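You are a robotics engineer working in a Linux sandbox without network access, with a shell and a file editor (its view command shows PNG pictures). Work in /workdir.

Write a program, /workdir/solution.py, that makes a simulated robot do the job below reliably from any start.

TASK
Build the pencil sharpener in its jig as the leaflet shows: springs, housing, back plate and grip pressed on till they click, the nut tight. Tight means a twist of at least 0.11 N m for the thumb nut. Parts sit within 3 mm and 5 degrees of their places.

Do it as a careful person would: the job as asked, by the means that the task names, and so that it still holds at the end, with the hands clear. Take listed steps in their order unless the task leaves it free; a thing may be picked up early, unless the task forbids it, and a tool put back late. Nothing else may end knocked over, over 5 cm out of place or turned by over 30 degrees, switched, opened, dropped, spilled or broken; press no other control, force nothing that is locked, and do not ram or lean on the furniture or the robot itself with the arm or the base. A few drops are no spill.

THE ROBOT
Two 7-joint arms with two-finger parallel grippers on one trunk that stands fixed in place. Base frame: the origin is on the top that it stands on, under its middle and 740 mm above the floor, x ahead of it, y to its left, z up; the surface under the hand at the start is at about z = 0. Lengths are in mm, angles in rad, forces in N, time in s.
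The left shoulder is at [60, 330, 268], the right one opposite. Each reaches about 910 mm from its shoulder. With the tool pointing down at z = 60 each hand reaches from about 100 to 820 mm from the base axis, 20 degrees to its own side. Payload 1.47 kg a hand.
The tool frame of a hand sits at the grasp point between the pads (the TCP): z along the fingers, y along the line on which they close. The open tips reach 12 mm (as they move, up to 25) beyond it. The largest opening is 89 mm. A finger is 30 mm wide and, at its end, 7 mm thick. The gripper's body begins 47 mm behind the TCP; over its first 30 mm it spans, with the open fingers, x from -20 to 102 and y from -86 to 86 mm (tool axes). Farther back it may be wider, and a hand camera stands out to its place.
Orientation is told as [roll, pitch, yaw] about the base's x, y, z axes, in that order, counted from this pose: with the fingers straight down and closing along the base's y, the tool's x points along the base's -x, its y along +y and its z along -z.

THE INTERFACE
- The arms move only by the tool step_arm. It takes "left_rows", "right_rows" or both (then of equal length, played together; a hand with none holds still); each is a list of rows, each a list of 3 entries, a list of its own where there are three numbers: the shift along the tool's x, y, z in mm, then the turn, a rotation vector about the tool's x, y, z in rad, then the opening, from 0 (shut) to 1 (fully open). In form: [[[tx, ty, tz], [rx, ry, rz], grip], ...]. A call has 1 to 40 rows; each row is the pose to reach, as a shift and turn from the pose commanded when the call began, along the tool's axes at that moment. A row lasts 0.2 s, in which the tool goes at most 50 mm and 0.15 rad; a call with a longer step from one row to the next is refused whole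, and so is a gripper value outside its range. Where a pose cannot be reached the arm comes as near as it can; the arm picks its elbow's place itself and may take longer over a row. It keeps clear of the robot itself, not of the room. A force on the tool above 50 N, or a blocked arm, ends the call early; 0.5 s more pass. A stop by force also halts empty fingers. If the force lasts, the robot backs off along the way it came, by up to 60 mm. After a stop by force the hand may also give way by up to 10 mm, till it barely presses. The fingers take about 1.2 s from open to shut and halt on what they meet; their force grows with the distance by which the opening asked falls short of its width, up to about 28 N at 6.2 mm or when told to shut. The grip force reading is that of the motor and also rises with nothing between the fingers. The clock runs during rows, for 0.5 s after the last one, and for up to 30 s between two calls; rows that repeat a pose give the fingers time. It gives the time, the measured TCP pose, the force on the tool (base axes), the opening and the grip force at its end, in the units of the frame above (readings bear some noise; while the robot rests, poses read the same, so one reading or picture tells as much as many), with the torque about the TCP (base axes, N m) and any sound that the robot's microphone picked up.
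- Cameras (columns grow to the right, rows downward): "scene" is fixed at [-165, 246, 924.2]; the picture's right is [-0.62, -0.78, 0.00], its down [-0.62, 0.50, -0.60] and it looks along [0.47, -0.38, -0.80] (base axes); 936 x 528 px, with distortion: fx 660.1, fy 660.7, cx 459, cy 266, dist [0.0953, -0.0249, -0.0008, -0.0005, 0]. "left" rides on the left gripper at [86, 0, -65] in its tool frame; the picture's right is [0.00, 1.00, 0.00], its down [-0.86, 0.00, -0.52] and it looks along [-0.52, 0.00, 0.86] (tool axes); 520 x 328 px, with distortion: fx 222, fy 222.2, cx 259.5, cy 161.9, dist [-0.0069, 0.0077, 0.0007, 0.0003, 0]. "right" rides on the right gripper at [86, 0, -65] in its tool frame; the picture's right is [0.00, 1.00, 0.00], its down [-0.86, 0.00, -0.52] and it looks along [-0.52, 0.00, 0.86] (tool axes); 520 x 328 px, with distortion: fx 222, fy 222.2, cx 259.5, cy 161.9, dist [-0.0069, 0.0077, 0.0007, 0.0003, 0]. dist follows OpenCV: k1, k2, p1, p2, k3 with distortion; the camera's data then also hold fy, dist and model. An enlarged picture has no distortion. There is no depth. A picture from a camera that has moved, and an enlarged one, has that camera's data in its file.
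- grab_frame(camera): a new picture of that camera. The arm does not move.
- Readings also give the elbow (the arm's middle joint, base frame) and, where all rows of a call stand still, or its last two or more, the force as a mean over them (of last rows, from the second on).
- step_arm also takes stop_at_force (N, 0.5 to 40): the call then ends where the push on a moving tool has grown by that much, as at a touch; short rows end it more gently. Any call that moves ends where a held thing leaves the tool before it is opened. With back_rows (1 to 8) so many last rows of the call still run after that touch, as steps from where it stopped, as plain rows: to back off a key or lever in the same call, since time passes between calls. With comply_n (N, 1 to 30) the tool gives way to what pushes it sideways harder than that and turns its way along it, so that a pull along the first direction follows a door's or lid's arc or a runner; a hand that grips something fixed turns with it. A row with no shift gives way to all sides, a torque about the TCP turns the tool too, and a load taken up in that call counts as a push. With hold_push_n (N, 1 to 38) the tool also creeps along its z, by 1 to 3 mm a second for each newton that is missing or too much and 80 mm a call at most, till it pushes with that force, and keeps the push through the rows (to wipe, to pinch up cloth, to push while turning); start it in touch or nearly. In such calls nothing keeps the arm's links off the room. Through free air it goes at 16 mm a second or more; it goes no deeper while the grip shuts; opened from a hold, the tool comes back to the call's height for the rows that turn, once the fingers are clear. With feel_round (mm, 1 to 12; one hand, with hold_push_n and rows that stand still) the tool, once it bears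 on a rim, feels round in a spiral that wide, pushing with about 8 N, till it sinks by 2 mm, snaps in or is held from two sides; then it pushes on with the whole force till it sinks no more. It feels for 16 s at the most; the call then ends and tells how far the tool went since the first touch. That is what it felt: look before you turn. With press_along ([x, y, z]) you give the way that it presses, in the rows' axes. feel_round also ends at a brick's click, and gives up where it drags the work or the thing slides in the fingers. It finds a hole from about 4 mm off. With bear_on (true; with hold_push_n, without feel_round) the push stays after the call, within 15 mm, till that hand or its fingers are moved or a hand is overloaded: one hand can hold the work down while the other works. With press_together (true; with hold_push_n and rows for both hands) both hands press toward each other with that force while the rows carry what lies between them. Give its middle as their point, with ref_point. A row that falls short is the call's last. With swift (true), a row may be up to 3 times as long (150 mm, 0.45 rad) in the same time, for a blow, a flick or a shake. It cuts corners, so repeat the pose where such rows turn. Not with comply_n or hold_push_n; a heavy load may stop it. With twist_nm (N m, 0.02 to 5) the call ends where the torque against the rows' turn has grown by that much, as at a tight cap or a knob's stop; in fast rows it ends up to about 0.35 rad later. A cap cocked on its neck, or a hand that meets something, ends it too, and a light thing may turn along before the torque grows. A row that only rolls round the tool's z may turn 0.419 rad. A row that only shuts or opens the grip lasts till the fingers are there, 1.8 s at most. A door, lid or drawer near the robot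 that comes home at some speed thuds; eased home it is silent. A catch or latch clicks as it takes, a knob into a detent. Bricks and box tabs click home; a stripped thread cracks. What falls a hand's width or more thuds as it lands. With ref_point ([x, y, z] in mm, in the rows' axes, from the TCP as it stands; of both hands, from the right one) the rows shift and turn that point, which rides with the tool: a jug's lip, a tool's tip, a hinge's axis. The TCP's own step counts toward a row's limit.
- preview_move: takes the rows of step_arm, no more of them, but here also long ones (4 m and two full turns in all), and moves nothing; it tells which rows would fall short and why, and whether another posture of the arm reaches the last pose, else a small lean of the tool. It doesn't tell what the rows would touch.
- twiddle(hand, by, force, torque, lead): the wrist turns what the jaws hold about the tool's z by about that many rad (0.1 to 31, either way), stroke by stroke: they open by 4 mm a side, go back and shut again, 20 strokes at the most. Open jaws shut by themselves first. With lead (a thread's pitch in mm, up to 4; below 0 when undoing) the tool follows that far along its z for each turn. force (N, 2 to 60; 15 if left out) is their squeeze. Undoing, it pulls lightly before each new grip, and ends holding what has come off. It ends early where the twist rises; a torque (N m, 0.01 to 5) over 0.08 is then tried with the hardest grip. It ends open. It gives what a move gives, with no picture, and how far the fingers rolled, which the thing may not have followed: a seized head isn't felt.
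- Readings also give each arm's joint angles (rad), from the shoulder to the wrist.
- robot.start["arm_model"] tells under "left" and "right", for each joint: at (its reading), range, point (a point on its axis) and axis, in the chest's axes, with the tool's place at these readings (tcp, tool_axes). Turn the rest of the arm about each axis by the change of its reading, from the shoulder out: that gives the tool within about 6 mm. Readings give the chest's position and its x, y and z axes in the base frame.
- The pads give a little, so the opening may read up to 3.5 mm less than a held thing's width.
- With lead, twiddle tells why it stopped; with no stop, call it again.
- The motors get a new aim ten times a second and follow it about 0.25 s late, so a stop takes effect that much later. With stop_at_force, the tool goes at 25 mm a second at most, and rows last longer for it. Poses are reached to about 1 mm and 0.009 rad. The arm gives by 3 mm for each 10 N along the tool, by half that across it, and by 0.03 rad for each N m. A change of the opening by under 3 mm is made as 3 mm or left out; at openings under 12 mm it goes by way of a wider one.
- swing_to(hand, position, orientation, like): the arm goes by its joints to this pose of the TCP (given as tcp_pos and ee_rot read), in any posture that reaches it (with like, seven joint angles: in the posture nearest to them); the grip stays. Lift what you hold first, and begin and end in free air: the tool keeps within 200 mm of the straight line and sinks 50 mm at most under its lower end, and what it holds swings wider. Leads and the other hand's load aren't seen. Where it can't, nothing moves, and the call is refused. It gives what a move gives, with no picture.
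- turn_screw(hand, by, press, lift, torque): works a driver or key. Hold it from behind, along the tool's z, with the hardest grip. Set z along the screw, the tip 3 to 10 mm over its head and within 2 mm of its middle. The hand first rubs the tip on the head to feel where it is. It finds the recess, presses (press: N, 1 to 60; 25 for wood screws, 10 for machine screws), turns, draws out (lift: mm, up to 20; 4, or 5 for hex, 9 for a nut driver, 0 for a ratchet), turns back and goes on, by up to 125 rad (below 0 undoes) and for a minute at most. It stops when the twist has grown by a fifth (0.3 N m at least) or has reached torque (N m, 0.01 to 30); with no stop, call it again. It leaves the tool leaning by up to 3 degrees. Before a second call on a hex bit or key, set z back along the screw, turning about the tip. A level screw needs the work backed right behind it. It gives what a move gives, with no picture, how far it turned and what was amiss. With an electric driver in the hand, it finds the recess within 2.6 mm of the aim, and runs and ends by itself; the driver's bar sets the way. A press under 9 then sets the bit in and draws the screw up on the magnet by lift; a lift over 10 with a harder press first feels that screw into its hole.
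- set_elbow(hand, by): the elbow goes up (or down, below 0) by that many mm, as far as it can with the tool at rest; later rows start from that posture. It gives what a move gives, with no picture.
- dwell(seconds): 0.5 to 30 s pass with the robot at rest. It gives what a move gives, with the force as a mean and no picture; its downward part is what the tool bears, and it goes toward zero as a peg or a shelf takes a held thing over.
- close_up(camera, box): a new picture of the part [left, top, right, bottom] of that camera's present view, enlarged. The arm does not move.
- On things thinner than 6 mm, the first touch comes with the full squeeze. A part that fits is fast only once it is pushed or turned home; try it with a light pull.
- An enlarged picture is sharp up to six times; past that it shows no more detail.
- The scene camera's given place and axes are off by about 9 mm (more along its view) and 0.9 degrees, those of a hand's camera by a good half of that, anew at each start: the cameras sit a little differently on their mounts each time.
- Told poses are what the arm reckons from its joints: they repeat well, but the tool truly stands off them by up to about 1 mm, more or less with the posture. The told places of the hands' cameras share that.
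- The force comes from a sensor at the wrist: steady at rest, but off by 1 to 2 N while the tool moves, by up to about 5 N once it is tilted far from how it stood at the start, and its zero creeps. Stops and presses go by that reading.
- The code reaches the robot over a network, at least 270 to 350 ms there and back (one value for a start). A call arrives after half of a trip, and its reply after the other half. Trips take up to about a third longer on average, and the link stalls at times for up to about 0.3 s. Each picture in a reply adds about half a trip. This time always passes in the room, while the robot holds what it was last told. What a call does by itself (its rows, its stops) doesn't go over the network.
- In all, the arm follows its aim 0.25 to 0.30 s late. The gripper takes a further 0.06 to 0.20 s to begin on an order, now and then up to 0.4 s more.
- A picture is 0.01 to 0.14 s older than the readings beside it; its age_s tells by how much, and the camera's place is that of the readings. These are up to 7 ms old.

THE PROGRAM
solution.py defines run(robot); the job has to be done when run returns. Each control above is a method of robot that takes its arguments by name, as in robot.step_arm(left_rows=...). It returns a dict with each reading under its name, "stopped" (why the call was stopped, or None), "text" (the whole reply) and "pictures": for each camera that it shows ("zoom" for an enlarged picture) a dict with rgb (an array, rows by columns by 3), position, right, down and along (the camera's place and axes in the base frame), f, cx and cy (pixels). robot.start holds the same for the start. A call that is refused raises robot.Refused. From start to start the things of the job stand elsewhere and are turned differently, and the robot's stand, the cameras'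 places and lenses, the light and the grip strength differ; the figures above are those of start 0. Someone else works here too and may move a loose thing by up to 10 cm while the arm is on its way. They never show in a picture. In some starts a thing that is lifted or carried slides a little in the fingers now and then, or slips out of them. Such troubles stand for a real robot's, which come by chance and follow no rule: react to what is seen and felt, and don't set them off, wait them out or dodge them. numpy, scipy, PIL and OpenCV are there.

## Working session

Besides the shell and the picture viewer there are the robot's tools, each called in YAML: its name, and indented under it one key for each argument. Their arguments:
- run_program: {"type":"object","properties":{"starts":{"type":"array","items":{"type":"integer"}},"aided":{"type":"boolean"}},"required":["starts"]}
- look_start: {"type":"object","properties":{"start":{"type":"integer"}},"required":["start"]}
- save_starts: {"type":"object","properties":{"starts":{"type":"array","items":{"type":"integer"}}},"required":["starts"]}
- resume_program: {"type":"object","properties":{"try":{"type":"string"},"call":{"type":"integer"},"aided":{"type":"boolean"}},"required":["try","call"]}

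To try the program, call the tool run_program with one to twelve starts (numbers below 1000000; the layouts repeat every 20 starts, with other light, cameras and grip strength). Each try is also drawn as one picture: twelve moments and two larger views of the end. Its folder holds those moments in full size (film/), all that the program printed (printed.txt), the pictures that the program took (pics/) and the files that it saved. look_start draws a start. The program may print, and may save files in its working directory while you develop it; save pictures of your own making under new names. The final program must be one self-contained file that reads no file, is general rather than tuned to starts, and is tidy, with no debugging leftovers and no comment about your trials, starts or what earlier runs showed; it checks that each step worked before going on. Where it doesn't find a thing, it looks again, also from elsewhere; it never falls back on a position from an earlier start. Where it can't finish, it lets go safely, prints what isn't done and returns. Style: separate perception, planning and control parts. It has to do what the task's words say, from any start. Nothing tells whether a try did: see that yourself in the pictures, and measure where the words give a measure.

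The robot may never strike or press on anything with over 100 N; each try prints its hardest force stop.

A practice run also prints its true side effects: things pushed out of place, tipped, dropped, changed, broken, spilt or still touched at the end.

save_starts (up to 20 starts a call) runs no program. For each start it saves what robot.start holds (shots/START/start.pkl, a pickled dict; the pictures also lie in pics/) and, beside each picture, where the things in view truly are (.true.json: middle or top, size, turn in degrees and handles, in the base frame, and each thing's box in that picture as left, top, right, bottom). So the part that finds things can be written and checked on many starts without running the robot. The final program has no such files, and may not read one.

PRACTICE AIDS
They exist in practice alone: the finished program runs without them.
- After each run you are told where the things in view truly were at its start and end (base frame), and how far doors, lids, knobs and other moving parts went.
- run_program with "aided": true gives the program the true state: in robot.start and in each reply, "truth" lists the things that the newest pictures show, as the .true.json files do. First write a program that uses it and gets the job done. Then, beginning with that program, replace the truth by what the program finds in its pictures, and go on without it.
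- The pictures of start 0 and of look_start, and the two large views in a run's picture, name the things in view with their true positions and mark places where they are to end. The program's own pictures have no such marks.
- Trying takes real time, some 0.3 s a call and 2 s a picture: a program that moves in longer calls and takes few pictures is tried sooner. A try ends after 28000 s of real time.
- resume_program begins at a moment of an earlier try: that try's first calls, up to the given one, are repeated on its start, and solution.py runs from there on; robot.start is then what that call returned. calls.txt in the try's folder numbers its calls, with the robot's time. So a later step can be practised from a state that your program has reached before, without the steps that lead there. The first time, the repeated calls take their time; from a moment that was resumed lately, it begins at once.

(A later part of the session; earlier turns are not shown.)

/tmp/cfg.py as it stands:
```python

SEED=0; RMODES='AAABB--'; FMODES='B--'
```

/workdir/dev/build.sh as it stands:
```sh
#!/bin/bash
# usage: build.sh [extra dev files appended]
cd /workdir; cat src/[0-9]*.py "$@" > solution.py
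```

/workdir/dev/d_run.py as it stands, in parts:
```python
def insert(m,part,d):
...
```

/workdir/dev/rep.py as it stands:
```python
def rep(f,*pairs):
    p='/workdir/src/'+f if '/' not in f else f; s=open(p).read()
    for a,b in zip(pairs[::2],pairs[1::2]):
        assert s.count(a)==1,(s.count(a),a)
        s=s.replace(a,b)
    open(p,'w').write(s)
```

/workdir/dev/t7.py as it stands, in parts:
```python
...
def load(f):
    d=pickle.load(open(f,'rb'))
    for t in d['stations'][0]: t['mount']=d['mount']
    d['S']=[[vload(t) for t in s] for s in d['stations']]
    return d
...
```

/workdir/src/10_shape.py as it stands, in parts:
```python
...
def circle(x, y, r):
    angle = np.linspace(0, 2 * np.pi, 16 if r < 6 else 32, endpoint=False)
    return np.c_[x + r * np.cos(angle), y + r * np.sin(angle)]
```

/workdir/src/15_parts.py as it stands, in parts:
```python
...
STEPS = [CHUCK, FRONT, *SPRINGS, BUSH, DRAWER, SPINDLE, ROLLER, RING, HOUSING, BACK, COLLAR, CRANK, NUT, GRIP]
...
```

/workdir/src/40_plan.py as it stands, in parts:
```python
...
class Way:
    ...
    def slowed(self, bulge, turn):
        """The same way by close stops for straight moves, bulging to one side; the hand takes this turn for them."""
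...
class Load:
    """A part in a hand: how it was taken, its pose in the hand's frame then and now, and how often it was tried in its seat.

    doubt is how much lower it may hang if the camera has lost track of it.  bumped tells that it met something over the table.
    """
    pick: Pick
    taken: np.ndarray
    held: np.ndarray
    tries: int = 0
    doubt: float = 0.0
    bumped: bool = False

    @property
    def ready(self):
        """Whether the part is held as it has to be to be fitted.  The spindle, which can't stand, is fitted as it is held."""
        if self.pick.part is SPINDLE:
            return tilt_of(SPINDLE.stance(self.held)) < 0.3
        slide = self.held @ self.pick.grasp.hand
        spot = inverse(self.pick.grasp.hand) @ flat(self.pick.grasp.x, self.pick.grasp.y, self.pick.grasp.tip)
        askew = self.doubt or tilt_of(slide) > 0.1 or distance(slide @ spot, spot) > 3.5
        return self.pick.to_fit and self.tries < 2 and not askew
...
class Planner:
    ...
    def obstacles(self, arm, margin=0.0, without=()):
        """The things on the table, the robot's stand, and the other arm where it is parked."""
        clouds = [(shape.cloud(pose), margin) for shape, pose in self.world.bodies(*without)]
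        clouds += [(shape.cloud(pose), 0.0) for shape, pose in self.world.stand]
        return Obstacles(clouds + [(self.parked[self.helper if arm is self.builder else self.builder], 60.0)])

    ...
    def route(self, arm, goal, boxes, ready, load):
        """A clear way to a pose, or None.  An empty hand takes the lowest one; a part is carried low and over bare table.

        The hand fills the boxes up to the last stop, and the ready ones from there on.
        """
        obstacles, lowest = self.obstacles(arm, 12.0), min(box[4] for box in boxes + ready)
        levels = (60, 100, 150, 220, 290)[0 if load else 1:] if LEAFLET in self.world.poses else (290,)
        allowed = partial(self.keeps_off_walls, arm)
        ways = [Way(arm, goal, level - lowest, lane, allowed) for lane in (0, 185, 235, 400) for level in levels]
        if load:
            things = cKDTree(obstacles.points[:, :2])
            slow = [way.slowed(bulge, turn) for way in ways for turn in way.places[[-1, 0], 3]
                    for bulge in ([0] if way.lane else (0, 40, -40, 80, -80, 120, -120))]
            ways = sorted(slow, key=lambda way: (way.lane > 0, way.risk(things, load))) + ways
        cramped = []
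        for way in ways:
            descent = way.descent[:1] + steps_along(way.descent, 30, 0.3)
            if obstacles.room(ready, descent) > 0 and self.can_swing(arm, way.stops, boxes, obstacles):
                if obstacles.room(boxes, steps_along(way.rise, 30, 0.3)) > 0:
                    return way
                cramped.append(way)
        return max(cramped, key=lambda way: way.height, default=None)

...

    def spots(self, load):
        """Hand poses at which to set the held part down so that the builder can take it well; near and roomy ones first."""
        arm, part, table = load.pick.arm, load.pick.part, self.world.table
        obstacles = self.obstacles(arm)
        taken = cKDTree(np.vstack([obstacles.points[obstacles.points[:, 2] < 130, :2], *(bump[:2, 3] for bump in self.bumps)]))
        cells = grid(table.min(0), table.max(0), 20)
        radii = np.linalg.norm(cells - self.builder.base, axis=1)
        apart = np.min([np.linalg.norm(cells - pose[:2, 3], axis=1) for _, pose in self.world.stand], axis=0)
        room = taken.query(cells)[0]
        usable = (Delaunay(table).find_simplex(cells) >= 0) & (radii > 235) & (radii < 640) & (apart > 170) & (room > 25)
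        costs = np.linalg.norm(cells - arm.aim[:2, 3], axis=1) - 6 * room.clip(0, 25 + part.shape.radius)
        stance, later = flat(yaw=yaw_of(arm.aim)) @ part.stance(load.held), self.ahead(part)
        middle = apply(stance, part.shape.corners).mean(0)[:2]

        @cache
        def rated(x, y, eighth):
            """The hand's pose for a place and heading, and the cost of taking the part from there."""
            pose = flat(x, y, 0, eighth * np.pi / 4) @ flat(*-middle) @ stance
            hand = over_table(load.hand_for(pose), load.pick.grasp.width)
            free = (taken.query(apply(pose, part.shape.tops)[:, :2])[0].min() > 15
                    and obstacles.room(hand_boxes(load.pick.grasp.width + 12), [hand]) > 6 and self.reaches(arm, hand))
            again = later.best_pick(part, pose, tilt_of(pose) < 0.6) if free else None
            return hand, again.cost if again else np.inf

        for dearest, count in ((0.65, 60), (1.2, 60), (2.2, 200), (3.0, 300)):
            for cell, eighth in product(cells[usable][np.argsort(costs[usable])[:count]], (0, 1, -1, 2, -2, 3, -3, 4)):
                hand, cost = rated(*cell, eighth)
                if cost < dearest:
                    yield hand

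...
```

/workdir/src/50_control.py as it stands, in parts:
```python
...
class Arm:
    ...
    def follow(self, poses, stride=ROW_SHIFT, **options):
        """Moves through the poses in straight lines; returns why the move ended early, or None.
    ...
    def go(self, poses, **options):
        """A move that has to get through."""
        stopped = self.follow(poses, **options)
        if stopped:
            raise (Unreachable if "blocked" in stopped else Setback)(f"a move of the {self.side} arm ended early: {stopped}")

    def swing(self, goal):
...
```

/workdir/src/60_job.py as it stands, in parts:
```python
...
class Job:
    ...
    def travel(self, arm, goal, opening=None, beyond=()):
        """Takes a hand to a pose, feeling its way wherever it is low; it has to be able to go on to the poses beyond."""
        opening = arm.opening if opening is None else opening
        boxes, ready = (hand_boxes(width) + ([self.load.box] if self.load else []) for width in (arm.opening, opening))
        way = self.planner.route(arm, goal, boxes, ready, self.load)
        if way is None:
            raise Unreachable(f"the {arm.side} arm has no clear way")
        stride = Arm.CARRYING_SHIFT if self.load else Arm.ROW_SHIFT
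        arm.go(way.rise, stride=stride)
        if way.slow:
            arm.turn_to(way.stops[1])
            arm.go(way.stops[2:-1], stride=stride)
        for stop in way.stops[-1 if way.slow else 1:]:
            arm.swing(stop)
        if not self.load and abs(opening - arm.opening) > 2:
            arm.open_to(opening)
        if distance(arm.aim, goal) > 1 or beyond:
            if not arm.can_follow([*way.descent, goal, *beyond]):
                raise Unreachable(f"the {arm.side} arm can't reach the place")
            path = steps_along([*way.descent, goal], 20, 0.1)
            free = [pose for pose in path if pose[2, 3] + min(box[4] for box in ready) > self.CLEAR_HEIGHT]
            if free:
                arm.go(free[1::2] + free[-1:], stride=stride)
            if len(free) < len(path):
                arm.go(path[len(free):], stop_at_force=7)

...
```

```bash
cd /workdir; python - <<'E'
import sys; sys.path.insert(0,'dev')
from rep import rep
rep('40_plan.py','''        taken = cKDTree(np.vstack([obstacles.points[obstacles.points[:, 2] < 130, :2], *(bump[:2, 3] for bump in self.bumps)]))
''','''        taken = cKDTree(np.vstack([obstacles.points[obstacles.points[:, 2] < 130, :2], *self.kept_free()]))
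''',
'''    def spots(self, load):
''','''    def kept_free(self):
        """Places where nothing is to be set down: where a hand has bumped, and round the part whose turn it is."""
        due = next(part for part in STEPS if part not in self.world.fitted)
        rings = [circle(*self.world.poses[due][:2, 3], radius) for radius in (35, 70)] if due in self.world.poses else []
        return rings + [bump[:2, 3] for bump in self.bumps]

    def spots(self, load):
''',
'''            slow = [way.slowed(bulge, turn) for way in ways for turn in way.places[[-1, 0], 3]
''','''            slow = [way.slowed(bulge, turn) for way in ways if way.lane not in load.barred for turn in way.places[[-1, 0], 3]
''',
'''bumped tells that it met something over the table.
    """''','''bumped tells that it met something over the table.
    barred are the lanes in which straight moves didn't get through.
    """''',
'''    bumped: bool = False
''','''    bumped: bool = False
    barred: list = field(default_factory=list)
''')
rep('50_control.py','''        stopped = self.follow(poses, **options)
        if stopped:
            raise (Unreachable if "blocked" in stopped else Setback)(f"a move of the {self.side} arm ended early: {stopped}")
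''','''        self.check_arrival(self.follow(poses, **options))

    def check_arrival(self, stopped):
        if stopped:
            kind = Unreachable if "blocked" in stopped or "fell short" in stopped else Setback
            raise kind(f"a move of the {self.side} arm ended early: {stopped}")
''','''        if stopped:
            raise (Unreachable if "blocked" in stopped else Setback)(f"a swing of the {self.side} arm ended early: {stopped}")
''','''        self.check_arrival(stopped)
''')
rep('60_job.py','''            arm.go(way.stops[2:-1], stride=stride)
''','''            self.load.barred.append(way.lane)
            arm.go(way.stops[2:-1], stride=stride)
            self.load.barred.pop()
''')
E
dev/build.sh; python dev/lint.py 128; (DROP=1 timeout 280 python -u dev/fake.py 3 2>&1 | grep -v ": slip" | uniq -c | cut -c1-250) & (timeout 280 python -u dev/fake.py 0 1 2 3 5 6 7 9 12 13 15 17 18 19 2>&1 | cut -c1-100); wait; cat dev/cfg.py; sed -n 1,60p dev/e4.py | cut -c1-200
```

```text
max 128 >140: 0 >130: 0 >120: 86
     11 Setback in 'fit the spring 2': there is no way to take the spring 2 where it is.
      1 3 calls 1051 t 2281 cpu 134 | cal6 | front plate:FETCH r r737 t2.0 l0.15/8 w8 c1.6 | 
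      1   DROP spring 1 t1.6 r399 gap24 | v6 | spring 1:FETCH r r401 t-0.1 l0/0 w29.0 c3.8 | v6 | spring 1:FETCH r r319 t-2.3 l0.65/13 w10 c0.6 | v6 | 
      1   DROP spring 2 t1.6 r335 gap42 | v6 | v6 | v6 | v6 | v6 | v6 | v6 | v6 | v6 | v6 | v6 | STUCK can't fit the spring 2 | bush:FETCH r r600 t-2.1 l0.15/8 w16 c1.0 | 
      1   DROP bush t1.6 r593 gap16 | v6 | bush:FETCH r r608 t-0.2 l0/-14 w13.76 c3.0 | v6 | bush:FETCH r r607 t-0.0 l0/-13 w16 c3.4 | v6 | bush:FETCH r r350 t0.9 l-1.1/-16 w16 c0.2 | v6 | 
      1   DROP roller t1.6 r408 gap38 | v6 | roller:FETCH r r399 t-0.7 l0/0 w28.0 c3.7 | v6 | roller:FETCH r r290 t0.2 l0.65/13 w12 c0.6 | v6 | ring gear:FETCH r r493 t1.5 l0/0 w56 c0.4 | cal6 | housing:FETCH l r467 t-1.2 l0/0 w58 c3.3 | 
      1   DROP collar t1.6 r417 gap35 | v6 | collar:FETCH r r411 t1.7 l0/-14 w7.76 c2.8 | v6 | collar:FETCH r r345 t1.3 l0.65/13 w18 c1.1 | v6 | crank:FETCH l r280 t-2.2 l0.6/14 w5 c6.1 | thumb nut:FETCH l r474 t1.5 l0.6/14 w24 c5.2 | 
      1   DROP thumb nut t1.6 r371 gap32 | v6 | thumb nut:FETCH r r372 t1.4 l0/-13 w24 c4.0 | v6 | thumb nut:FETCH r r346 t1.3 l0.65/13 w24 c1.1 | v6 | grip:FETCH l r477 t-0.2 l0/0 w17 c3.0 | 
      1   DROP grip t3.1 r210 gap54 | v6 | grip:FETCH r r215 t0.4 l0.65/13 w17 c0.8 | v6 | grip:FETCH r r274 t1.1 l0.65/13 w17 c0.9 | v6
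0 calls 395 t 869 cpu 22 | cal6 | collar:FETCH r r173 t0.3 l0.15/8 w18 c1.3 | thumb nut:FETCH r r163
1 calls 437 t 956 cpu 31 | cal6 | chuck:FETCH r r308 t0.2 l0/0 w5 c0.7 | front plate:FETCH r r569 t-
2 calls 447 t 983 cpu 27 | cal6 | chuck:FETCH r r185 t0.1 l0/0 w5 c0.7 | bush:FETCH r r127 t0.0 l0.3
3 calls 525 t 1141 cpu 33 | cal6 | front plate:FETCH r r737 t2.0 l0.15/8 w8 c1.6 | bush:FETCH r r600
5 calls 427 t 949 cpu 27 | cal6 | chuck:fit r r324 t-1.0 l0.0/0.0 w46 c0.9 | drawer:fit r r414 t-1.9
6 calls 503 t 1090 cpu 33 | cal6 | chuck:FETCH r r285 t-1.5 l0/0 w5 c1.4 | front plate:FETCH r r478 
7 calls 444 t 972 cpu 52 | cal6 | chuck:FETCH r r373 t-0.5 l0/0 w5 c0.8 | front plate:FETCH r r551 t
9 calls 477 t 1031 cpu 29 | cal6 | bush:FETCH r r93 t0.0 l0.36/4 w16 c2.6 | chuck:FETCH r r315 t-1.2
SEED=6; MODES={SPINDLE:'B--',DRAWER:'B--',HOUSING:'BBA--',CHUCK:'B--'}; RMODES='---------B'; FMODES='-----B'; CAP=2700; UPTO='fit the thumb nut'

# experiment: let parts fall during their carry, and see whether they are recovered
def hook(job):
    r=G['r']; rnd=np.random.default_rng(int(abs(sum(r.start['right_tcp_pos'])*10))+SEED); f0=job.fit; done=set()
    plan={p:rnd.choice(list(MODES.get(p,RMODES if p.turns==ROUND else FMODES))) for p in STEPS}
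    if r.start['right_tcp_pos'][1]>0: plan={p:'-' for p in STEPS}
    log('PLAN',{p.name:str(m) for p,m in plan.items() if m!='-'})
    def fit():
        load=job.load; arm=job.arm; part=load.pick.part; W=job.world; mode=plan[part]
        if part in done or mode=='-': return f0()
        done.add(part); height,base=part.halts[0]; target=W.target(part,base,height)
        hover=load.hand_for(shifted(target,dz=max(height+10,W.top+18-target[2,3])))
        if mode=='A':
            job.travel_to_any(arm,(shifted(h,dz=50) for h in job.planner.spots(load)))
            for lean in(-1.0,0.7):
                g=arm.aim@leaning(lean); g=shifted(g,dz=12-min(part.shape.heights(g@load.held).min(),finger_tips(g,20)[:,2].min()))
                if job.planner.obstacles(arm,5.).room(hand_boxes(arm.opening+12),[g])>0 and arm.can_follow([g]): arm.go([g]); break
            arm.open_to(arm.opening+12)
        elif mode=='B':
            go0=arm.go
            def go(poses,**k):
                if len(poses)<4 or 'stop_at_force' in k: return go0(poses,**k)
                path=steps_along([arm.aim,*poses],24,.14); far=[i for i,p in enumerate(path) if distance_across(p@load.held,W.frame@flat(-21))>120 and i<38] or [0]
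                n=rnd.choice(far); path=path[:n+3]; rows=arm.rows(path); g=(arm.opening+12)/FULL_OPENING
                for q in rows[arm.side+'_rows'][n:]: q[2]=g
                arm.call('step_arm',**rows); arm.aim=arm.pose; arm.grip=g; arm.load_width=None; log('DROP B',part.name,load.pose[:3,3]); raise Setback('dropped on purpose')
            arm.go=go
            try: job.travel(arm,hover)
            finally: del arm.go
            return f0()
        else:
            job.travel(arm,hover)
            if mode=='D': job.line_up(height,base,0.0)
            arm.open_to(arm.opening+12)
        log('DROP',mode,part.name,load.pose[:3,3]); raise Setback('dropped on purpose')
    job.fit=fit
    if globals().get('UPTO'): job.todo=job.todo[:[n for n,_ in job.todo].index(UPTO)]
```

```bash
cd /workdir; echo "SEED=7; MODES={SPINDLE:'BB-',NUT:'BA--',HOUSING:'B---'}; RMODES='--------B'; FMODES='-------B'; CAP=3300; UPTO=None" > dev/cfg.py; dev/build.sh; cp solution.py sol_v2.py; dev/build.sh dev/d_log.py dev/cfg.py dev/e4.py; python -c "import solution"
```

```text
(no output)
```

run_program:
  starts: [1003,243,263,283,192,193,194,195,196,197,198,199]
  aided: true

```text
start 1003: the program ran to its end; ended at 1881 s after 882 calls; force stops 0; side effects: none; picture: runs/061_start1003/film.png
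truly, at the start (base frame, mm): chuck middle [252.0, 318.0, 23.0], turned -142.0 degrees; front plate middle [505.0, 284.0, 29.0], turned -137.0 degrees; bush middle [144.0, 262.0, 7.0], turned -142.0 degrees; spindle middle [192.0, -9.0, 44.0], turned -122.0 degrees; ring gear middle [48.0, 163.0, 4.0], turned -94.0 degrees; clear drawer middle [296.0, 243.0, 27.0], turned -98.0 degrees; collar middle [166.0, 62.0, 4.0], turned -124.0 degrees; crank middle [-35.0, 91.0, 12.0], turned -103.0 degrees; feed spring middle [140.0, -91.0, 27.0], turned -122.0 degrees; feed spring middle [116.0, -129.0, 27.0], turned -122.0 degrees; housing middle [520.0, 411.0, 26.0], turned -150.0 degrees; back plate middle [413.0, 197.0, 6.0], turned -11.0 degrees; thumb nut middle [-90.0, -119.0, 7.0], turned -143.0 degrees; crank grip middle [13.0, -145.0, 13.0], turned -169.0 degrees; leaflet middle [535.0, 36.0, 133.0], turned -142.0 degrees
truly, at the end (base frame, mm): chuck middle [272.0, 124.0, 33.0], turned -136.0 degrees; front plate middle [248.0, 149.0, 52.0], turned -135.0 degrees; bush middle [267.0, 130.0, 38.0], turned 158.0 degrees; spindle middle [207.0, -145.0, 9.0], turned -174.0 degrees; fluted roller middle [163.0, -52.0, 26.0], turned -121.0 degrees; ring gear middle [47.0, 164.0, 4.0], turned -96.0 degrees; clear drawer middle [229.0, 169.0, 50.0], turned -135.0 degrees; collar middle [166.0, 62.0, 4.0], turned -124.0 degrees; crank middle [-35.0, 91.0, 12.0], turned -103.0 degrees; feed spring middle [290.0, 130.0, 46.0], turned 72.0 degrees; feed spring middle [243.0, 131.0, 46.0], turned -179.0 degrees; housing middle [520.0, 411.0, 26.0], turned -150.0 degrees; back plate middle [413.0, 197.0, 6.0], turned -11.0 degrees; thumb nut middle [-90.0, -119.0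, 7.0], turned -143.0 degrees; crank grip middle [13.0, -145.0, 13.0], turned -169.0 degrees; leaflet middle [535.0, 36.0, 133.0], turned -142.0 degrees
Setback in 'fit the front plate': dropped on purpose.
Setback in 'fit the spring 2': dropped on purpose.
Setback in 'fit the spring 2': something is in the way of the spring 2.
Setback in 'fit the spindle': dropped on purpose.
Setback in 'fit the spindle': the fingers met something beside the spindle.
Setback in 'fit the spindle': there is no way to take the spindle where it is.
Setback in 'fit the spindle': there is no way to take the spindle where it is.
Setback in 'fit the spindle': the spindle isn't where it was.
Setback in 'fit the spindle': the spindle isn't where it was.
Setback in 'fit the spindle': the spindle isn't where it was.
Setback in 'fit the spindle': the spindle isn't where it was.
Setback in 'fit the spindle': the spindle isn't where it was.
Setback in 'fit the spindle': the spindle isn't where it was.
Setback in 'fit the spindle': the spindle isn't where it was.
Setback in 'fit the spindle': the spindle isn't where it was.
Stopped: can't fit the spindle

start 243: the program ran to its end; ended at 1739 s after 920 calls; force stops 0; side effects: none; picture: runs/061_start243/film.png
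truly, at the start (base frame, mm): chuck middle [252.0, 318.0, 23.0], turned -142.0 degrees; front plate middle [505.0, 284.0, 29.0], turned -137.0 degrees; bush middle [144.0, 262.0, 7.0], turned -142.0 degrees; spindle middle [192.0, -9.0, 44.0], turned -122.0 degrees; fluted roller middle [164.0, -53.0, 26.0], turned -122.0 degrees; ring gear middle [48.0, 163.0, 4.0], turned -94.0 degrees; clear drawer middle [296.0, 243.0, 27.0], turned -98.0 degrees; collar middle [166.0, 62.0, 4.0], turned -124.0 degrees; crank middle [-35.0, 91.0, 12.0], turned -103.0 degrees; feed spring middle [140.0, -91.0, 27.0], turned -122.0 degrees; feed spring middle [116.0, -129.0, 27.0], turned -122.0 degrees; housing middle [520.0, 411.0, 26.0], turned -150.0 degrees; back plate middle [413.0, 197.0, 6.0], turned -11.0 degrees; thumb nut middle [-90.0, -119.0, 7.0], turned -143.0 degrees; crank grip middle [13.0, -145.0, 13.0], turned -169.0 degrees; leaflet middle [535.0, 36.0, 133.0], turned -142.0 degrees
truly, at the end (base frame, mm): chuck middle [272.0, 124.0, 33.0], turned -135.0 degrees; front plate middle [248.0, 149.0, 52.0], turned -135.0 degrees; clear drawer middle [228.0, 169.0, 50.0], turned -135.0 degrees; collar middle [265.0, 131.0, 95.0], turned 85.0 degrees; crank middle [250.0, 147.0, 111.0], turned 135.0 degrees; housing middle [248.0, 149.0, 57.0], turned -135.0 degrees; back plate middle [248.0, 149.0, 86.0], turned -135.0 degrees; thumb nut middle [265.0, 132.0, 115.0], turned 102.0 degrees; crank grip middle [233.0, 164.0, 119.0], turned 88.0 degrees; leaflet middle [535.0, 36.0, 133.0], turned -142.0 degrees; pegged block middle [156.0, -66.0, 12.0], turned -122.0 degrees
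Setback in 'fit the crank': the crank isn't where it was.
The sharpener is built.

start 263: the program ran to its end; ended at 1601 s after 846 calls; force stops 0; side effects: none; picture: runs/061_start263/film.png
truly, at the start (base frame, mm): chuck middle [252.0, 318.0, 23.0], turned -142.0 degrees; front plate middle [505.0, 284.0, 29.0], turned -137.0 degrees; bush middle [144.0, 262.0, 7.0], turned -142.0 degrees; spindle middle [192.0, -9.0, 44.0], turned -122.0 degrees; fluted roller middle [164.0, -53.0, 26.0], turned -122.0 degrees; ring gear middle [48.0, 163.0, 4.0], turned -94.0 degrees; clear drawer middle [296.0, 243.0, 27.0], turned -98.0 degrees; collar middle [166.0, 62.0, 4.0], turned -124.0 degrees; crank middle [-35.0, 91.0, 12.0], turned -103.0 degrees; feed spring middle [140.0, -91.0, 27.0], turned -122.0 degrees; feed spring middle [116.0, -129.0, 27.0], turned -122.0 degrees; housing middle [520.0, 411.0, 26.0], turned -150.0 degrees; back plate middle [413.0, 197.0, 6.0], turned -11.0 degrees; thumb nut middle [-90.0, -119.0, 7.0], turned -143.0 degrees; crank grip middle [13.0, -145.0, 13.0], turned -169.0 degrees; leaflet middle [535.0, 36.0, 133.0], turned -142.0 degrees
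truly, at the end (base frame, mm): front plate middle [247.0, 149.0, 52.0], turned -135.0 degrees; spindle middle [263.0, 133.0, 77.0], turned 133.0 degrees; clear drawer middle [227.0, 168.0, 50.0], turned -135.0 degrees; crank middle [249.0, 147.0, 109.0], turned 133.0 degrees; housing middle [247.0, 149.0, 57.0], turned -135.0 degrees; back plate middle [247.0, 149.0, 86.0], turned -135.0 degrees; thumb nut middle [-78.0, -36.0, 7.0], turned 82.0 degrees; crank grip middle [13.0, -145.0, 13.0], turned -169.0 degrees; leaflet middle [535.0, 36.0, 133.0], turned -142.0 degrees; pegged block middle [156.0, -65.0, 12.0], turned -122.0 degrees
Setback in 'fit the thumb nut': the part slipped out of the fingers.
Setback in 'fit the thumb nut': there is no way to take the thumb nut where it is.
Setback in 'fit the thumb nut': there is no way to take the thumb nut where it is.
Setback in 'fit the thumb nut': there is no way to take the thumb nut where it is.
Setback in 'fit the thumb nut': there is no way to take the thumb nut where it is.
Setback in 'fit the thumb nut': there is no way to take the thumb nut where it is.
Setback in 'fit the thumb nut': there is no way to take the thumb nut where it is.
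Setback in 'fit the thumb nut': there is no way to take the thumb nut where it is.
Setback in 'fit the thumb nut': there is no way to take the thumb nut where it is.
Setback in 'fit the thumb nut': there is no way to take the thumb nut where it is.
Setback in 'fit the thumb nut': there is no way to take the thumb nut where it is.
Setback in 'fit the thumb nut': there is no way to take the thumb nut where it is.
Stopped: can't fit the thumb nut

start 283: the program ran to its end; ended at 1164 s after 669 calls; force stops 0; side effects: cs gear is still touched; picture: runs/061_start283/film.png
truly, at the start (base frame, mm): chuck middle [252.0, 318.0, 23.0], turned -142.0 degrees; front plate middle [505.0, 284.0, 29.0], turned -137.0 degrees; bush middle [144.0, 262.0, 7.0], turned -142.0 degrees; spindle middle [192.0, -9.0, 44.0], turned -122.0 degrees; fluted roller middle [164.0, -53.0, 26.0], turned -122.0 degrees; ring gear middle [48.0, 163.0, 4.0], turned -94.0 degrees; clear drawer middle [296.0, 243.0, 27.0], turned -98.0 degrees; collar middle [166.0, 62.0, 4.0], turned -124.0 degrees; crank middle [-35.0, 91.0, 12.0], turned -103.0 degrees; feed spring middle [140.0, -91.0, 27.0], turned -122.0 degrees; feed spring middle [116.0, -129.0, 27.0], turned -122.0 degrees; housing middle [520.0, 411.0, 26.0], turned -150.0 degrees; back plate middle [413.0, 197.0, 6.0], turned -11.0 degrees; thumb nut middle [-90.0, -119.0, 7.0], turned -143.0 degrees; crank grip middle [13.0, -145.0, 13.0], turned -169.0 degrees; leaflet middle [535.0, 36.0, 133.0], turned -142.0 degrees
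truly, at the end (base frame, mm): chuck middle [272.0, 124.0, 33.0], turned -135.0 degrees; front plate middle [248.0, 149.0, 52.0], turned -135.0 degrees; spindle middle [264.0, 133.0, 77.0], turned 133.0 degrees; fluted roller middle [259.0, 138.0, 64.0], turned 109.0 degrees; ring gear middle [164.0, 35.0, 230.0], turned -83.0 degrees; clear drawer middle [228.0, 169.0, 50.0], turned -135.0 degrees; collar middle [166.0, 62.0, 4.0], turned -124.0 degrees; crank middle [-35.0, 91.0, 12.0], turned -103.0 degrees; feed spring middle [289.0, 130.0, 46.0], turned 71.0 degrees; feed spring middle [242.0, 130.0, 46.0], turned 70.0 degrees; housing middle [520.0, 411.0, 26.0], turned -150.0 degrees; back plate middle [413.0, 197.0, 6.0], turned -11.0 degrees; thumb nut middle [-90.0, -119.0, 7.0], turned -143.0 degrees; crank grip middle [13.0, -145.0, 13.0], turned -169.0 degrees; pegged block middle [156.0, -66.0, 12.0], turned -122.0 degrees; leaflet middle [535.0, 36.0, 133.0], turned -142.0 degrees
Setback in 'fit the ring gear': the part slipped out of the fingers.
Setback in 'fit the ring gear': the ring gear isn't where it was.
Setback in 'fit the ring gear': the right arm can't get to any of the places.
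Setback in 'fit the ring gear': the right arm can't get to any of the places.
Setback in 'fit the ring gear': the right arm can't get to any of the places.
Setback in 'fit the ring gear': the right arm can't get to any of the places.
Setback in 'fit the ring gear': the right arm can't get to any of the places.
Setback in 'fit the ring gear': the right arm can't get to any of the places.
Setback in 'fit the ring gear': the right arm can't get to any of the places.
Setback in 'fit the ring gear': the right arm can't get to any of the places.
Setback in 'fit the ring gear': the right arm can't get to any of the places.
Setback in 'fit the ring gear': the right arm can't get to any of the places.
Stopped: can't fit the ring gear

start 192: the program ran to its end; ended at 1621 s after 858 calls; force stops 0; side effects: none; picture: runs/061_start192/film.png
truly, at the start (base frame, mm): chuck middle [95.0, -82.0, 23.0], turned -69.0 degrees; front plate middle [197.0, 123.0, 29.0], turned -73.0 degrees; bush middle [102.0, -201.0, 7.0], turned -123.0 degrees; spindle middle [299.0, -312.0, 44.0], turned -95.0 degrees; fluted roller middle [294.0, -363.0, 26.0], turned -95.0 degrees; ring gear middle [148.0, -403.0, 4.0], turned -55.0 degrees; clear drawer middle [189.0, -55.0, 27.0], turned -88.0 degrees; collar middle [135.0, -285.0, 4.0], turned -92.0 degrees; crank middle [208.0, -493.0, 12.0], turned -87.0 degrees; feed spring middle [290.0, -408.0, 27.0], turned -95.0 degrees; feed spring middle [287.0, -453.0, 27.0], turned -95.0 degrees; housing middle [297.0, 240.0, 26.0], turned -121.0 degrees; back plate middle [320.0, -42.0, 6.0], turned 11.0 degrees; thumb nut middle [73.0, -432.0, 7.0], turned -121.0 degrees; crank grip middle [159.0, -502.0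, 13.0], turned -58.0 degrees; leaflet middle [489.0, -76.0, 133.0], turned -95.0 degrees
truly, at the end (base frame, mm): chuck middle [255.0, -170.0, 33.0], turned -90.0 degrees; front plate middle [221.0, -170.0, 52.0], turned -90.0 degrees; spindle middle [243.0, -170.0, 77.0], turned -178.0 degrees; collar middle [246.0, -169.0, 95.0], turned -107.0 degrees; crank middle [224.0, -170.0, 111.0], turned -179.0 degrees; housing middle [221.0, -170.0, 57.0], turned -90.0 degrees; back plate middle [221.0, -170.0, 86.0], turned -90.0 degrees; thumb nut middle [245.0, -169.0, 115.0], turned 177.0 degrees; crank grip middle [199.0, -170.0, 119.0], turned 2.0 degrees; leaflet middle [489.0, -76.0, 133.0], turned -95.0 degrees; pegged block middle [293.0, -378.0, 12.0], turned -95.0 degrees
Setback in 'fit the chuck': a move of the right arm ended early: stopped in row 1 (right hand): the arm was blocked (arm near the robot's bo
Setback in 'fit the spindle': dropped on purpose.
Setback in 'fit the housing': dropped on purpose.
The sharpener is built.

start 193: the program ran to its end; ended at 2181 s after 1101 calls; force stops 1, the hardest at 50 N; side effects: none; picture: runs/061_start193/film.png
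truly, at the start (base frame, mm): chuck middle [140.0, -126.0, 23.0], turned -68.0 degrees; front plate middle [363.0, 146.0, 29.0], turned -90.0 degrees; bush middle [344.0, -243.0, 7.0], turned -99.0 degrees; spindle middle [336.0, -340.0, 44.0], turned -59.0 degrees; fluted roller middle [362.0, -385.0, 26.0], turned -59.0 degrees; ring gear middle [230.0, -420.0, 4.0], turned -30.0 degrees; clear drawer middle [238.0, -42.0, 27.0], turned -96.0 degrees; collar middle [201.0, -338.0, 4.0], turned -74.0 degrees; crank middle [121.0, -447.0, 12.0], turned -124.0 degrees; feed spring middle [385.0, -423.0, 27.0], turned -59.0 degrees; feed spring middle [408.0, -462.0, 27.0], turned -59.0 degrees; housing middle [280.0, 249.0, 26.0], turned -110.0 degrees; back plate middle [374.0, 14.0, 6.0], turned -23.0 degrees; thumb nut middle [143.0, -521.0, 7.0], turned -71.0 degrees; crank grip middle [357.0, -573.0, 13.0], turned -91.0 degrees; leaflet middle [580.0, -42.0, 133.0], turned -80.0 degrees
truly, at the end (base frame, mm): chuck middle [305.0, -170.0, 33.0], turned -90.0 degrees; front plate middle [271.0, -170.0, 52.0], turned -90.0 degrees; bush middle [297.0, -170.0, 38.0], turned -146.0 degrees; spindle middle [293.0, -170.0, 77.0], turned -178.0 degrees; collar middle [296.0, -170.0, 95.0], turned 110.0 degrees; crank middle [274.0, -170.0, 112.0], turned 180.0 degrees; housing middle [271.0, -170.0, 57.0], turned -90.0 degrees; back plate middle [271.0, -170.0, 86.0], turned -90.0 degrees; thumb nut middle [295.0, -170.0, 115.0], turned 138.0 degrees; crank grip middle [249.0, -170.0, 120.0], turned -53.0 degrees; leaflet middle [580.0, -42.0, 133.0], turned -80.0 degrees; pegged block middle [369.0, -398.0, 12.0], turned -59.0 degrees
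Setback in 'fit the spring 2': dropped on purpose.
Setback in 'fit the spindle': dropped on purpose.
Setback in 'fit the spindle': the spindle isn't where it was.
Setback in 'fit the ring gear': dropped on purpose.
Setback in 'fit the back plate': the back plate has slid in the fingers.
Setback in 'fit the back plate': the part slipped out of the fingers.
Setback in 'fit the collar': dropped on purpose.
Setback in 'fit the thumb nut': dropped on purpose.
The sharpener is built.

start 194: the program ran to its end; ended at 1933 s after 1032 calls; force stops 0; side effects: none; picture: runs/061_start194/film.png
truly, at the start (base frame, mm): chuck middle [129.0, -24.0, 23.0], turned -82.0 degrees; front plate middle [129.0, 113.0, 29.0], turned -96.0 degrees; bush middle [154.0, -90.0, 7.0], turned -122.0 degrees; spindle middle [321.0, -275.0, 44.0], turned -76.0 degrees; fluted roller middle [333.0, -326.0, 26.0], turned -76.0 degrees; ring gear middle [118.0, -207.0, 4.0], turned -47.0 degrees; clear drawer middle [208.0, -4.0, 27.0], turned -102.0 degrees; collar middle [231.0, -319.0, 4.0], turned -68.0 degrees; crank middle [163.0, -340.0, 12.0], turned -80.0 degrees; feed spring middle [344.0, -369.0, 27.0], turned -76.0 degrees; feed spring middle [355.0, -413.0, 27.0], turned -76.0 degrees; housing middle [268.0, 279.0, 26.0], turned -92.0 degrees; back plate middle [304.0, 63.0, 6.0], turned -12.0 degrees; crank grip middle [426.0, -454.0, 13.0], turned -118.0 degrees; leaflet middle [528.0, -58.0, 133.0], turned -98.0 degrees; pegged block middle [337.0, -340.0, 12.0], turned -76.0 degrees
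truly, at the end (base frame, mm): chuck middle [304.0, -120.0, 33.0], turned -90.0 degrees; front plate middle [270.0, -120.0, 52.0], turned -90.0 degrees; crank middle [275.0, -121.0, 112.0], turned -180.0 degrees; housing middle [270.0, -120.0, 57.0], turned -91.0 degrees; back plate middle [270.0, -120.0, 86.0], turned -90.0 degrees; thumb nut middle [296.0, -121.0, 114.0], turned 153.0 degrees; crank grip middle [367.0, -271.0, 8.0], turned -158.0 degrees; leaflet middle [528.0, -58.0, 133.0], turned -98.0 degrees; pegged block middle [337.0, -340.0, 12.0], turned -76.0 degrees
Setback in 'fit the spring 2': dropped on purpose.
Setback in 'fit the housing': the housing isn't where it was.
Setback in 'fit the grip': dropped on purpose.
Setback in 'fit the grip': the pictures of the jig don't agree.
Stopped: the grip is nowhere to be seen

start 195: the program ran to its end; ended at 2229 s after 1115 calls; force stops 0; side effects: none; picture: runs/061_start195/film.png
truly, at the start (base frame, mm): chuck middle [134.0, -144.0, 23.0], turned -78.0 degrees; front plate middle [150.0, 137.0, 29.0], turned -73.0 degrees; bush middle [182.0, -279.0, 7.0], turned -95.0 degrees; spindle middle [350.0, -305.0, 44.0], turned -93.0 degrees; fluted roller middle [348.0, -357.0, 26.0], turned -93.0 degrees; ring gear middle [215.0, -413.0, 4.0], turned -30.0 degrees; clear drawer middle [139.0, -38.0, 27.0], turned -105.0 degrees; collar middle [145.0, -241.0, 4.0], turned -78.0 degrees; crank middle [282.0, -451.0, 12.0], turned -89.0 degrees; feed spring middle [346.0, -402.0, 27.0], turned -93.0 degrees; feed spring middle [343.0, -447.0, 27.0], turned -93.0 degrees; housing middle [385.0, 238.0, 26.0], turned -55.0 degrees; back plate middle [343.0, -22.0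, 6.0], turned -11.0 degrees; crank grip middle [400.0, -526.0, 13.0], turned -94.0 degrees; leaflet middle [541.0, -63.0, 133.0], turned -81.0 degrees; pegged block middle [347.0, -372.0, 12.0], turned -93.0 degrees
truly, at the end (base frame, mm): chuck middle [305.0, -170.0, 33.0], turned -90.0 degrees; front plate middle [271.0, -170.0, 52.0], turned -91.0 degrees; spindle middle [293.0, -171.0, 77.0], turned -178.0 degrees; collar middle [296.0, -170.0, 95.0], turned -157.0 degrees; crank middle [274.0, -171.0, 111.0], turned 179.0 degrees; housing middle [271.0, -170.0, 57.0], turned -91.0 degrees; back plate middle [271.0, -170.0, 86.0], turned -90.0 degrees; thumb nut middle [295.0, -170.0, 115.0], turned 157.0 degrees; crank grip middle [249.0, -170.0, 120.0], turned -85.0 degrees; leaflet middle [541.0, -63.0, 133.0], turned -81.0 degrees; pegged block middle [347.0, -372.0, 12.0], turned -93.0 degrees
Setback in 'fit the spring 1': dropped on purpose.
Setback in 'fit the spindle': dropped on purpose.
Setback in 'fit the spindle': the spindle isn't where it was.
Setback in 'fit the ring gear': dropped on purpose.
Setback in 'fit the ring gear': the fingers met something beside the ring gear.
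Setback in 'fit the ring gear': the fingers met something beside the ring gear.
Setback in 'fit the ring gear': the fingers met something beside the ring gear.
Setback in 'fit the housing': dropped on purpose.
Setback in 'fit the crank': the part slipped out of the fingers.
Setback in 'fit the crank': the crank isn't where it was.
Setback in 'fit the thumb nut': dropped on purpose.
The sharpener is built.

start 196: the program ran to its end; ended at 1549 s after 879 calls; force stops 0; side effects: none; picture: runs/061_start196/film.png
truly, at the start (base frame, mm): chuck middle [123.0, -51.0, 23.0], turned -91.0 degrees; front plate middle [201.0, 112.0, 29.0], turned -98.0 degrees; bush middle [131.0, -281.0, 7.0], turned -92.0 degrees; spindle middle [301.0, -321.0, 44.0], turned -67.0 degrees; fluted roller middle [321.0, -369.0, 26.0], turned -67.0 degrees; ring gear middle [182.0, -389.0, 4.0], turned -69.0 degrees; clear drawer middle [223.0, -64.0, 27.0], turned -96.0 degrees; collar middle [230.0, -309.0, 4.0], turned -112.0 degrees; crank middle [76.0, -482.0, 12.0], turned -71.0 degrees; feed spring middle [339.0, -410.0, 27.0], turned -67.0 degrees; feed spring middle [356.0, -452.0, 27.0], turned -67.0 degrees; housing middle [218.0, 226.0, 26.0], turned -110.0 degrees; back plate middle [307.0, -37.0, 6.0], turned -16.0 degrees; thumb nut middle [245.0, -581.0, 7.0], turned -75.0 degrees; crank grip middle [298.0, -527.0, 13.0], turned -114.0 degrees; leaflet middle [534.0, -263.0, 133.0], turned -87.0 degrees
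truly, at the end (base frame, mm): chuck middle [255.0, -170.0, 33.0], turned -90.0 degrees; front plate middle [221.0, -170.0, 52.0], turned -90.0 degrees; spindle middle [243.0, -170.0, 77.0], turned 178.0 degrees; fluted roller middle [236.0, -170.0, 64.0], turned -88.0 degrees; collar middle [246.0, -170.0, 95.0], turned -177.0 degrees; crank middle [224.0, -170.0, 111.0], turned 180.0 degrees; feed spring middle [263.0, -153.0, 46.0], turned -97.0 degrees; feed spring middle [230.0, -186.0, 46.0], turned -90.0 degrees; housing middle [221.0, -170.0, 57.0], turned -90.0 degrees; back plate middle [221.0, -170.0, 86.0], turned -90.0 degrees; thumb nut middle [245.0, -170.0, 115.0], turned -76.0 degrees; crank grip middle [199.0, -170.0, 119.0], turned -75.0 degrees; leaflet middle [534.0, -263.0, 133.0], turned -87.0 degrees; pegged block middle [327.0, -382.0, 12.0], turned -67.0 degrees
Setback in 'fit the crank': dropped on purpose.
Setback in 'fit the thumb nut': dropped on purpose.
The sharpener is built.

start 197: the program ran to its end; ended at 1649 s after 837 calls; force stops 0; side effects: none; picture: runs/061_start197/film.png
truly, at the start (base frame, mm): chuck middle [221.0, 2.0, 23.0], turned -105.0 degrees; front plate middle [291.0, 199.0, 29.0], turned -75.0 degrees; bush middle [174.0, -197.0, 7.0], turned -102.0 degrees; spindle middle [313.0, -257.0, 44.0], turned -86.0 degrees; fluted roller middle [317.0, -308.0, 26.0], turned -86.0 degrees; ring gear middle [209.0, -356.0, 4.0], turned -34.0 degrees; clear drawer middle [139.0, 50.0, 27.0], turned -115.0 degrees; collar middle [228.0, -292.0, 4.0], turned -85.0 degrees; crank middle [113.0, -412.0, 12.0], turned -87.0 degrees; feed spring middle [320.0, -353.0, 27.0], turned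 -86.0 degrees; feed spring middle [323.0, -398.0, 27.0], turned -86.0 degrees; housing middle [120.0, 167.0, 26.0], turned -69.0 degrees; back plate middle [337.0, 26.0, 6.0], turned -7.0 degrees; thumb nut middle [198.0, -522.0, 7.0], turned -111.0 degrees; crank grip middle [176.0, -456.0, 13.0], turned -81.0 degrees; leaflet middle [545.0, -204.0, 133.0], turned -107.0 degrees
truly, at the end (base frame, mm): chuck middle [305.0, -120.0, 33.0], turned -90.0 degrees; front plate middle [271.0, -120.0, 52.0], turned -90.0 degrees; spindle middle [293.0, -121.0, 77.0], turned -180.0 degrees; collar middle [296.0, -121.0, 95.0], turned -86.0 degrees; crank middle [274.0, -121.0, 111.0], turned -180.0 degrees; housing middle [271.0, -120.0, 57.0], turned -90.0 degrees; back plate middle [271.0, -120.0, 86.0], turned -91.0 degrees; thumb nut middle [295.0, -121.0, 115.0], turned 161.0 degrees; crank grip middle [249.0, -121.0, 119.0], turned -28.0 degrees; leaflet middle [545.0, -204.0, 133.0], turned -107.0 degrees; pegged block middle [317.0, -323.0, 12.0], turned -86.0 degrees
Setback in 'fit the spindle': dropped on purpose.
The sharpener is built.

start 198: the program ran to its end; ended at 2126 s after 1117 calls; force stops 0; side effects: none; picture: runs/061_start198/film.png
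truly, at the start (base frame, mm): chuck middle [117.0, -83.0, 23.0], turned -83.0 degrees; front plate middle [169.0, 103.0, 29.0], turned -83.0 degrees; spindle middle [269.0, -304.0, 44.0], turned -85.0 degrees; fluted roller middle [274.0, -355.0, 26.0], turned -85.0 degrees; ring gear middle [166.0, -389.0, 4.0], turned -96.0 degrees; clear drawer middle [113.0, -5.0, 27.0], turned -75.0 degrees; collar middle [151.0, -329.0, 4.0], turned -110.0 degrees; crank middle [175.0, -493.0, 12.0], turned -74.0 degrees; feed spring middle [278.0, -400.0, 27.0], turned -85.0 degrees; feed spring middle [282.0, -445.0, 27.0], turned -85.0 degrees; housing middle [156.0, 220.0, 26.0], turned -117.0 degrees; back plate middle [261.0, -33.0, 6.0], turned -8.0 degrees; thumb nut middle [186.0, -567.0, 7.0], turned -111.0 degrees; crank grip middle [369.0, -539.0, 13.0], turned -86.0 degrees; leaflet middle [462.0, -237.0, 133.0], turned -101.0 degrees; pegged block middle [275.0, -370.0, 12.0], turned -85.0 degrees
truly, at the end (base frame, mm): chuck middle [255.0, -170.0, 33.0], turned -90.0 degrees; front plate middle [220.0, -170.0, 52.0], turned -91.0 degrees; spindle middle [243.0, -170.0, 77.0], turned -179.0 degrees; collar middle [246.0, -170.0, 95.0], turned 53.0 degrees; crank middle [224.0, -170.0, 111.0], turned -179.0 degrees; housing middle [220.0, -170.0, 57.0], turned -90.0 degrees; back plate middle [220.0, -170.0, 86.0], turned -90.0 degrees; thumb nut middle [245.0, -170.0, 115.0], turned -116.0 degrees; crank grip middle [199.0, -170.0, 119.0], turned -52.0 degrees; leaflet middle [462.0, -237.0, 133.0], turned -101.0 degrees; pegged block middle [276.0, -370.0, 12.0], turned -85.0 degrees
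Setback in 'fit the spring 1': dropped on purpose.
Setback in 'fit the bush': the fingers met something beside the bush.
Setback in 'fit the collar': dropped on purpose.
Setback in 'fit the thumb nut': dropped on purpose.
Setback in 'fit the thumb nut': the part slipped out of the fingers.
The sharpener is built.

start 199: the program ran to its end; ended at 2672 s after 1321 calls; force stops 0; side effects: none; picture: runs/061_start199/film.png
truly, at the start (base frame, mm): chuck middle [209.0, -3.0, 23.0], turned -89.0 degrees; front plate middle [226.0, 152.0, 29.0], turned -86.0 degrees; bush middle [264.0, -261.0, 7.0], turned -94.0 degrees; spindle middle [416.0, -287.0, 44.0], turned -108.0 degrees; fluted roller middle [400.0, -336.0, 26.0], turned -108.0 degrees; ring gear middle [292.0, -378.0, 4.0], turned -48.0 degrees; clear drawer middle [161.0, 74.0, 27.0], turned -79.0 degrees; collar middle [136.0, -237.0, 4.0], turned -102.0 degrees; crank middle [159.0, -326.0, 12.0], turned -73.0 degrees; feed spring middle [387.0, -378.0, 27.0], turned -108.0 degrees; feed spring middle [373.0, -421.0, 27.0], turned -108.0 degrees; housing middle [314.0, 252.0, 26.0], turned -84.0 degrees; back plate middle [344.0, 21.0, 6.0], turned 21.0 degrees; leaflet middle [510.0, -20.0, 133.0], turned -90.0 degrees; pegged block middle [396.0, -350.0, 12.0], turned -108.0 degrees
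truly, at the end (base frame, mm): chuck middle [287.0, -215.0, 29.0], turned -112.0 degrees; front plate middle [250.0, -227.0, 29.0], turned 142.0 degrees; spindle middle [271.0, -262.0, 25.0], turned -13.0 degrees; fluted roller middle [276.0, -250.0, 18.0], turned -10.0 degrees; clear drawer middle [223.0, -214.0, 28.0], turned 82.0 degrees; collar middle [290.0, -121.0, 14.0], turned -165.0 degrees; crank middle [159.0, -326.0, 12.0], turned -73.0 degrees; feed spring middle [292.0, -229.0, 45.0], turned 170.0 degrees; housing middle [249.0, -232.0, 29.0], turned 99.0 degrees; back plate middle [243.0, -260.0, 29.0], turned 59.0 degrees; thumb nut middle [136.0, -413.0, 7.0], turned -83.0 degrees; crank grip middle [229.0, -465.0, 13.0], turned -127.0 degrees; pegged block middle [395.0, -349.0, 12.0], turned -107.0 degrees; leaflet middle [510.0, -20.0, 133.0], turned -90.0 degrees
Setback in 'fit the bush': the bush catches on something.
Setback in 'fit the spindle': dropped on purpose.
Setback in 'fit the spindle': the part slipped out of the fingers.
Setback in 'fit the ring gear': dropped on purpose.
Setback in 'fit the ring gear': the ring gear isn't where it was.
Setback in 'fit the housing': dropped on purpose.
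Setback in 'fit the collar': the collar isn't in its seat.
Setback in 'fit the collar': something is in the way of the collar.
Setback in 'fit the collar': the collar can't be brought to hand.
Setback in 'fit the collar': the collar isn't in its seat.
Setback in 'fit the collar': a move of the right arm ended early: stopped in row 4 (right hand): the force on the tool changed by as much as
```

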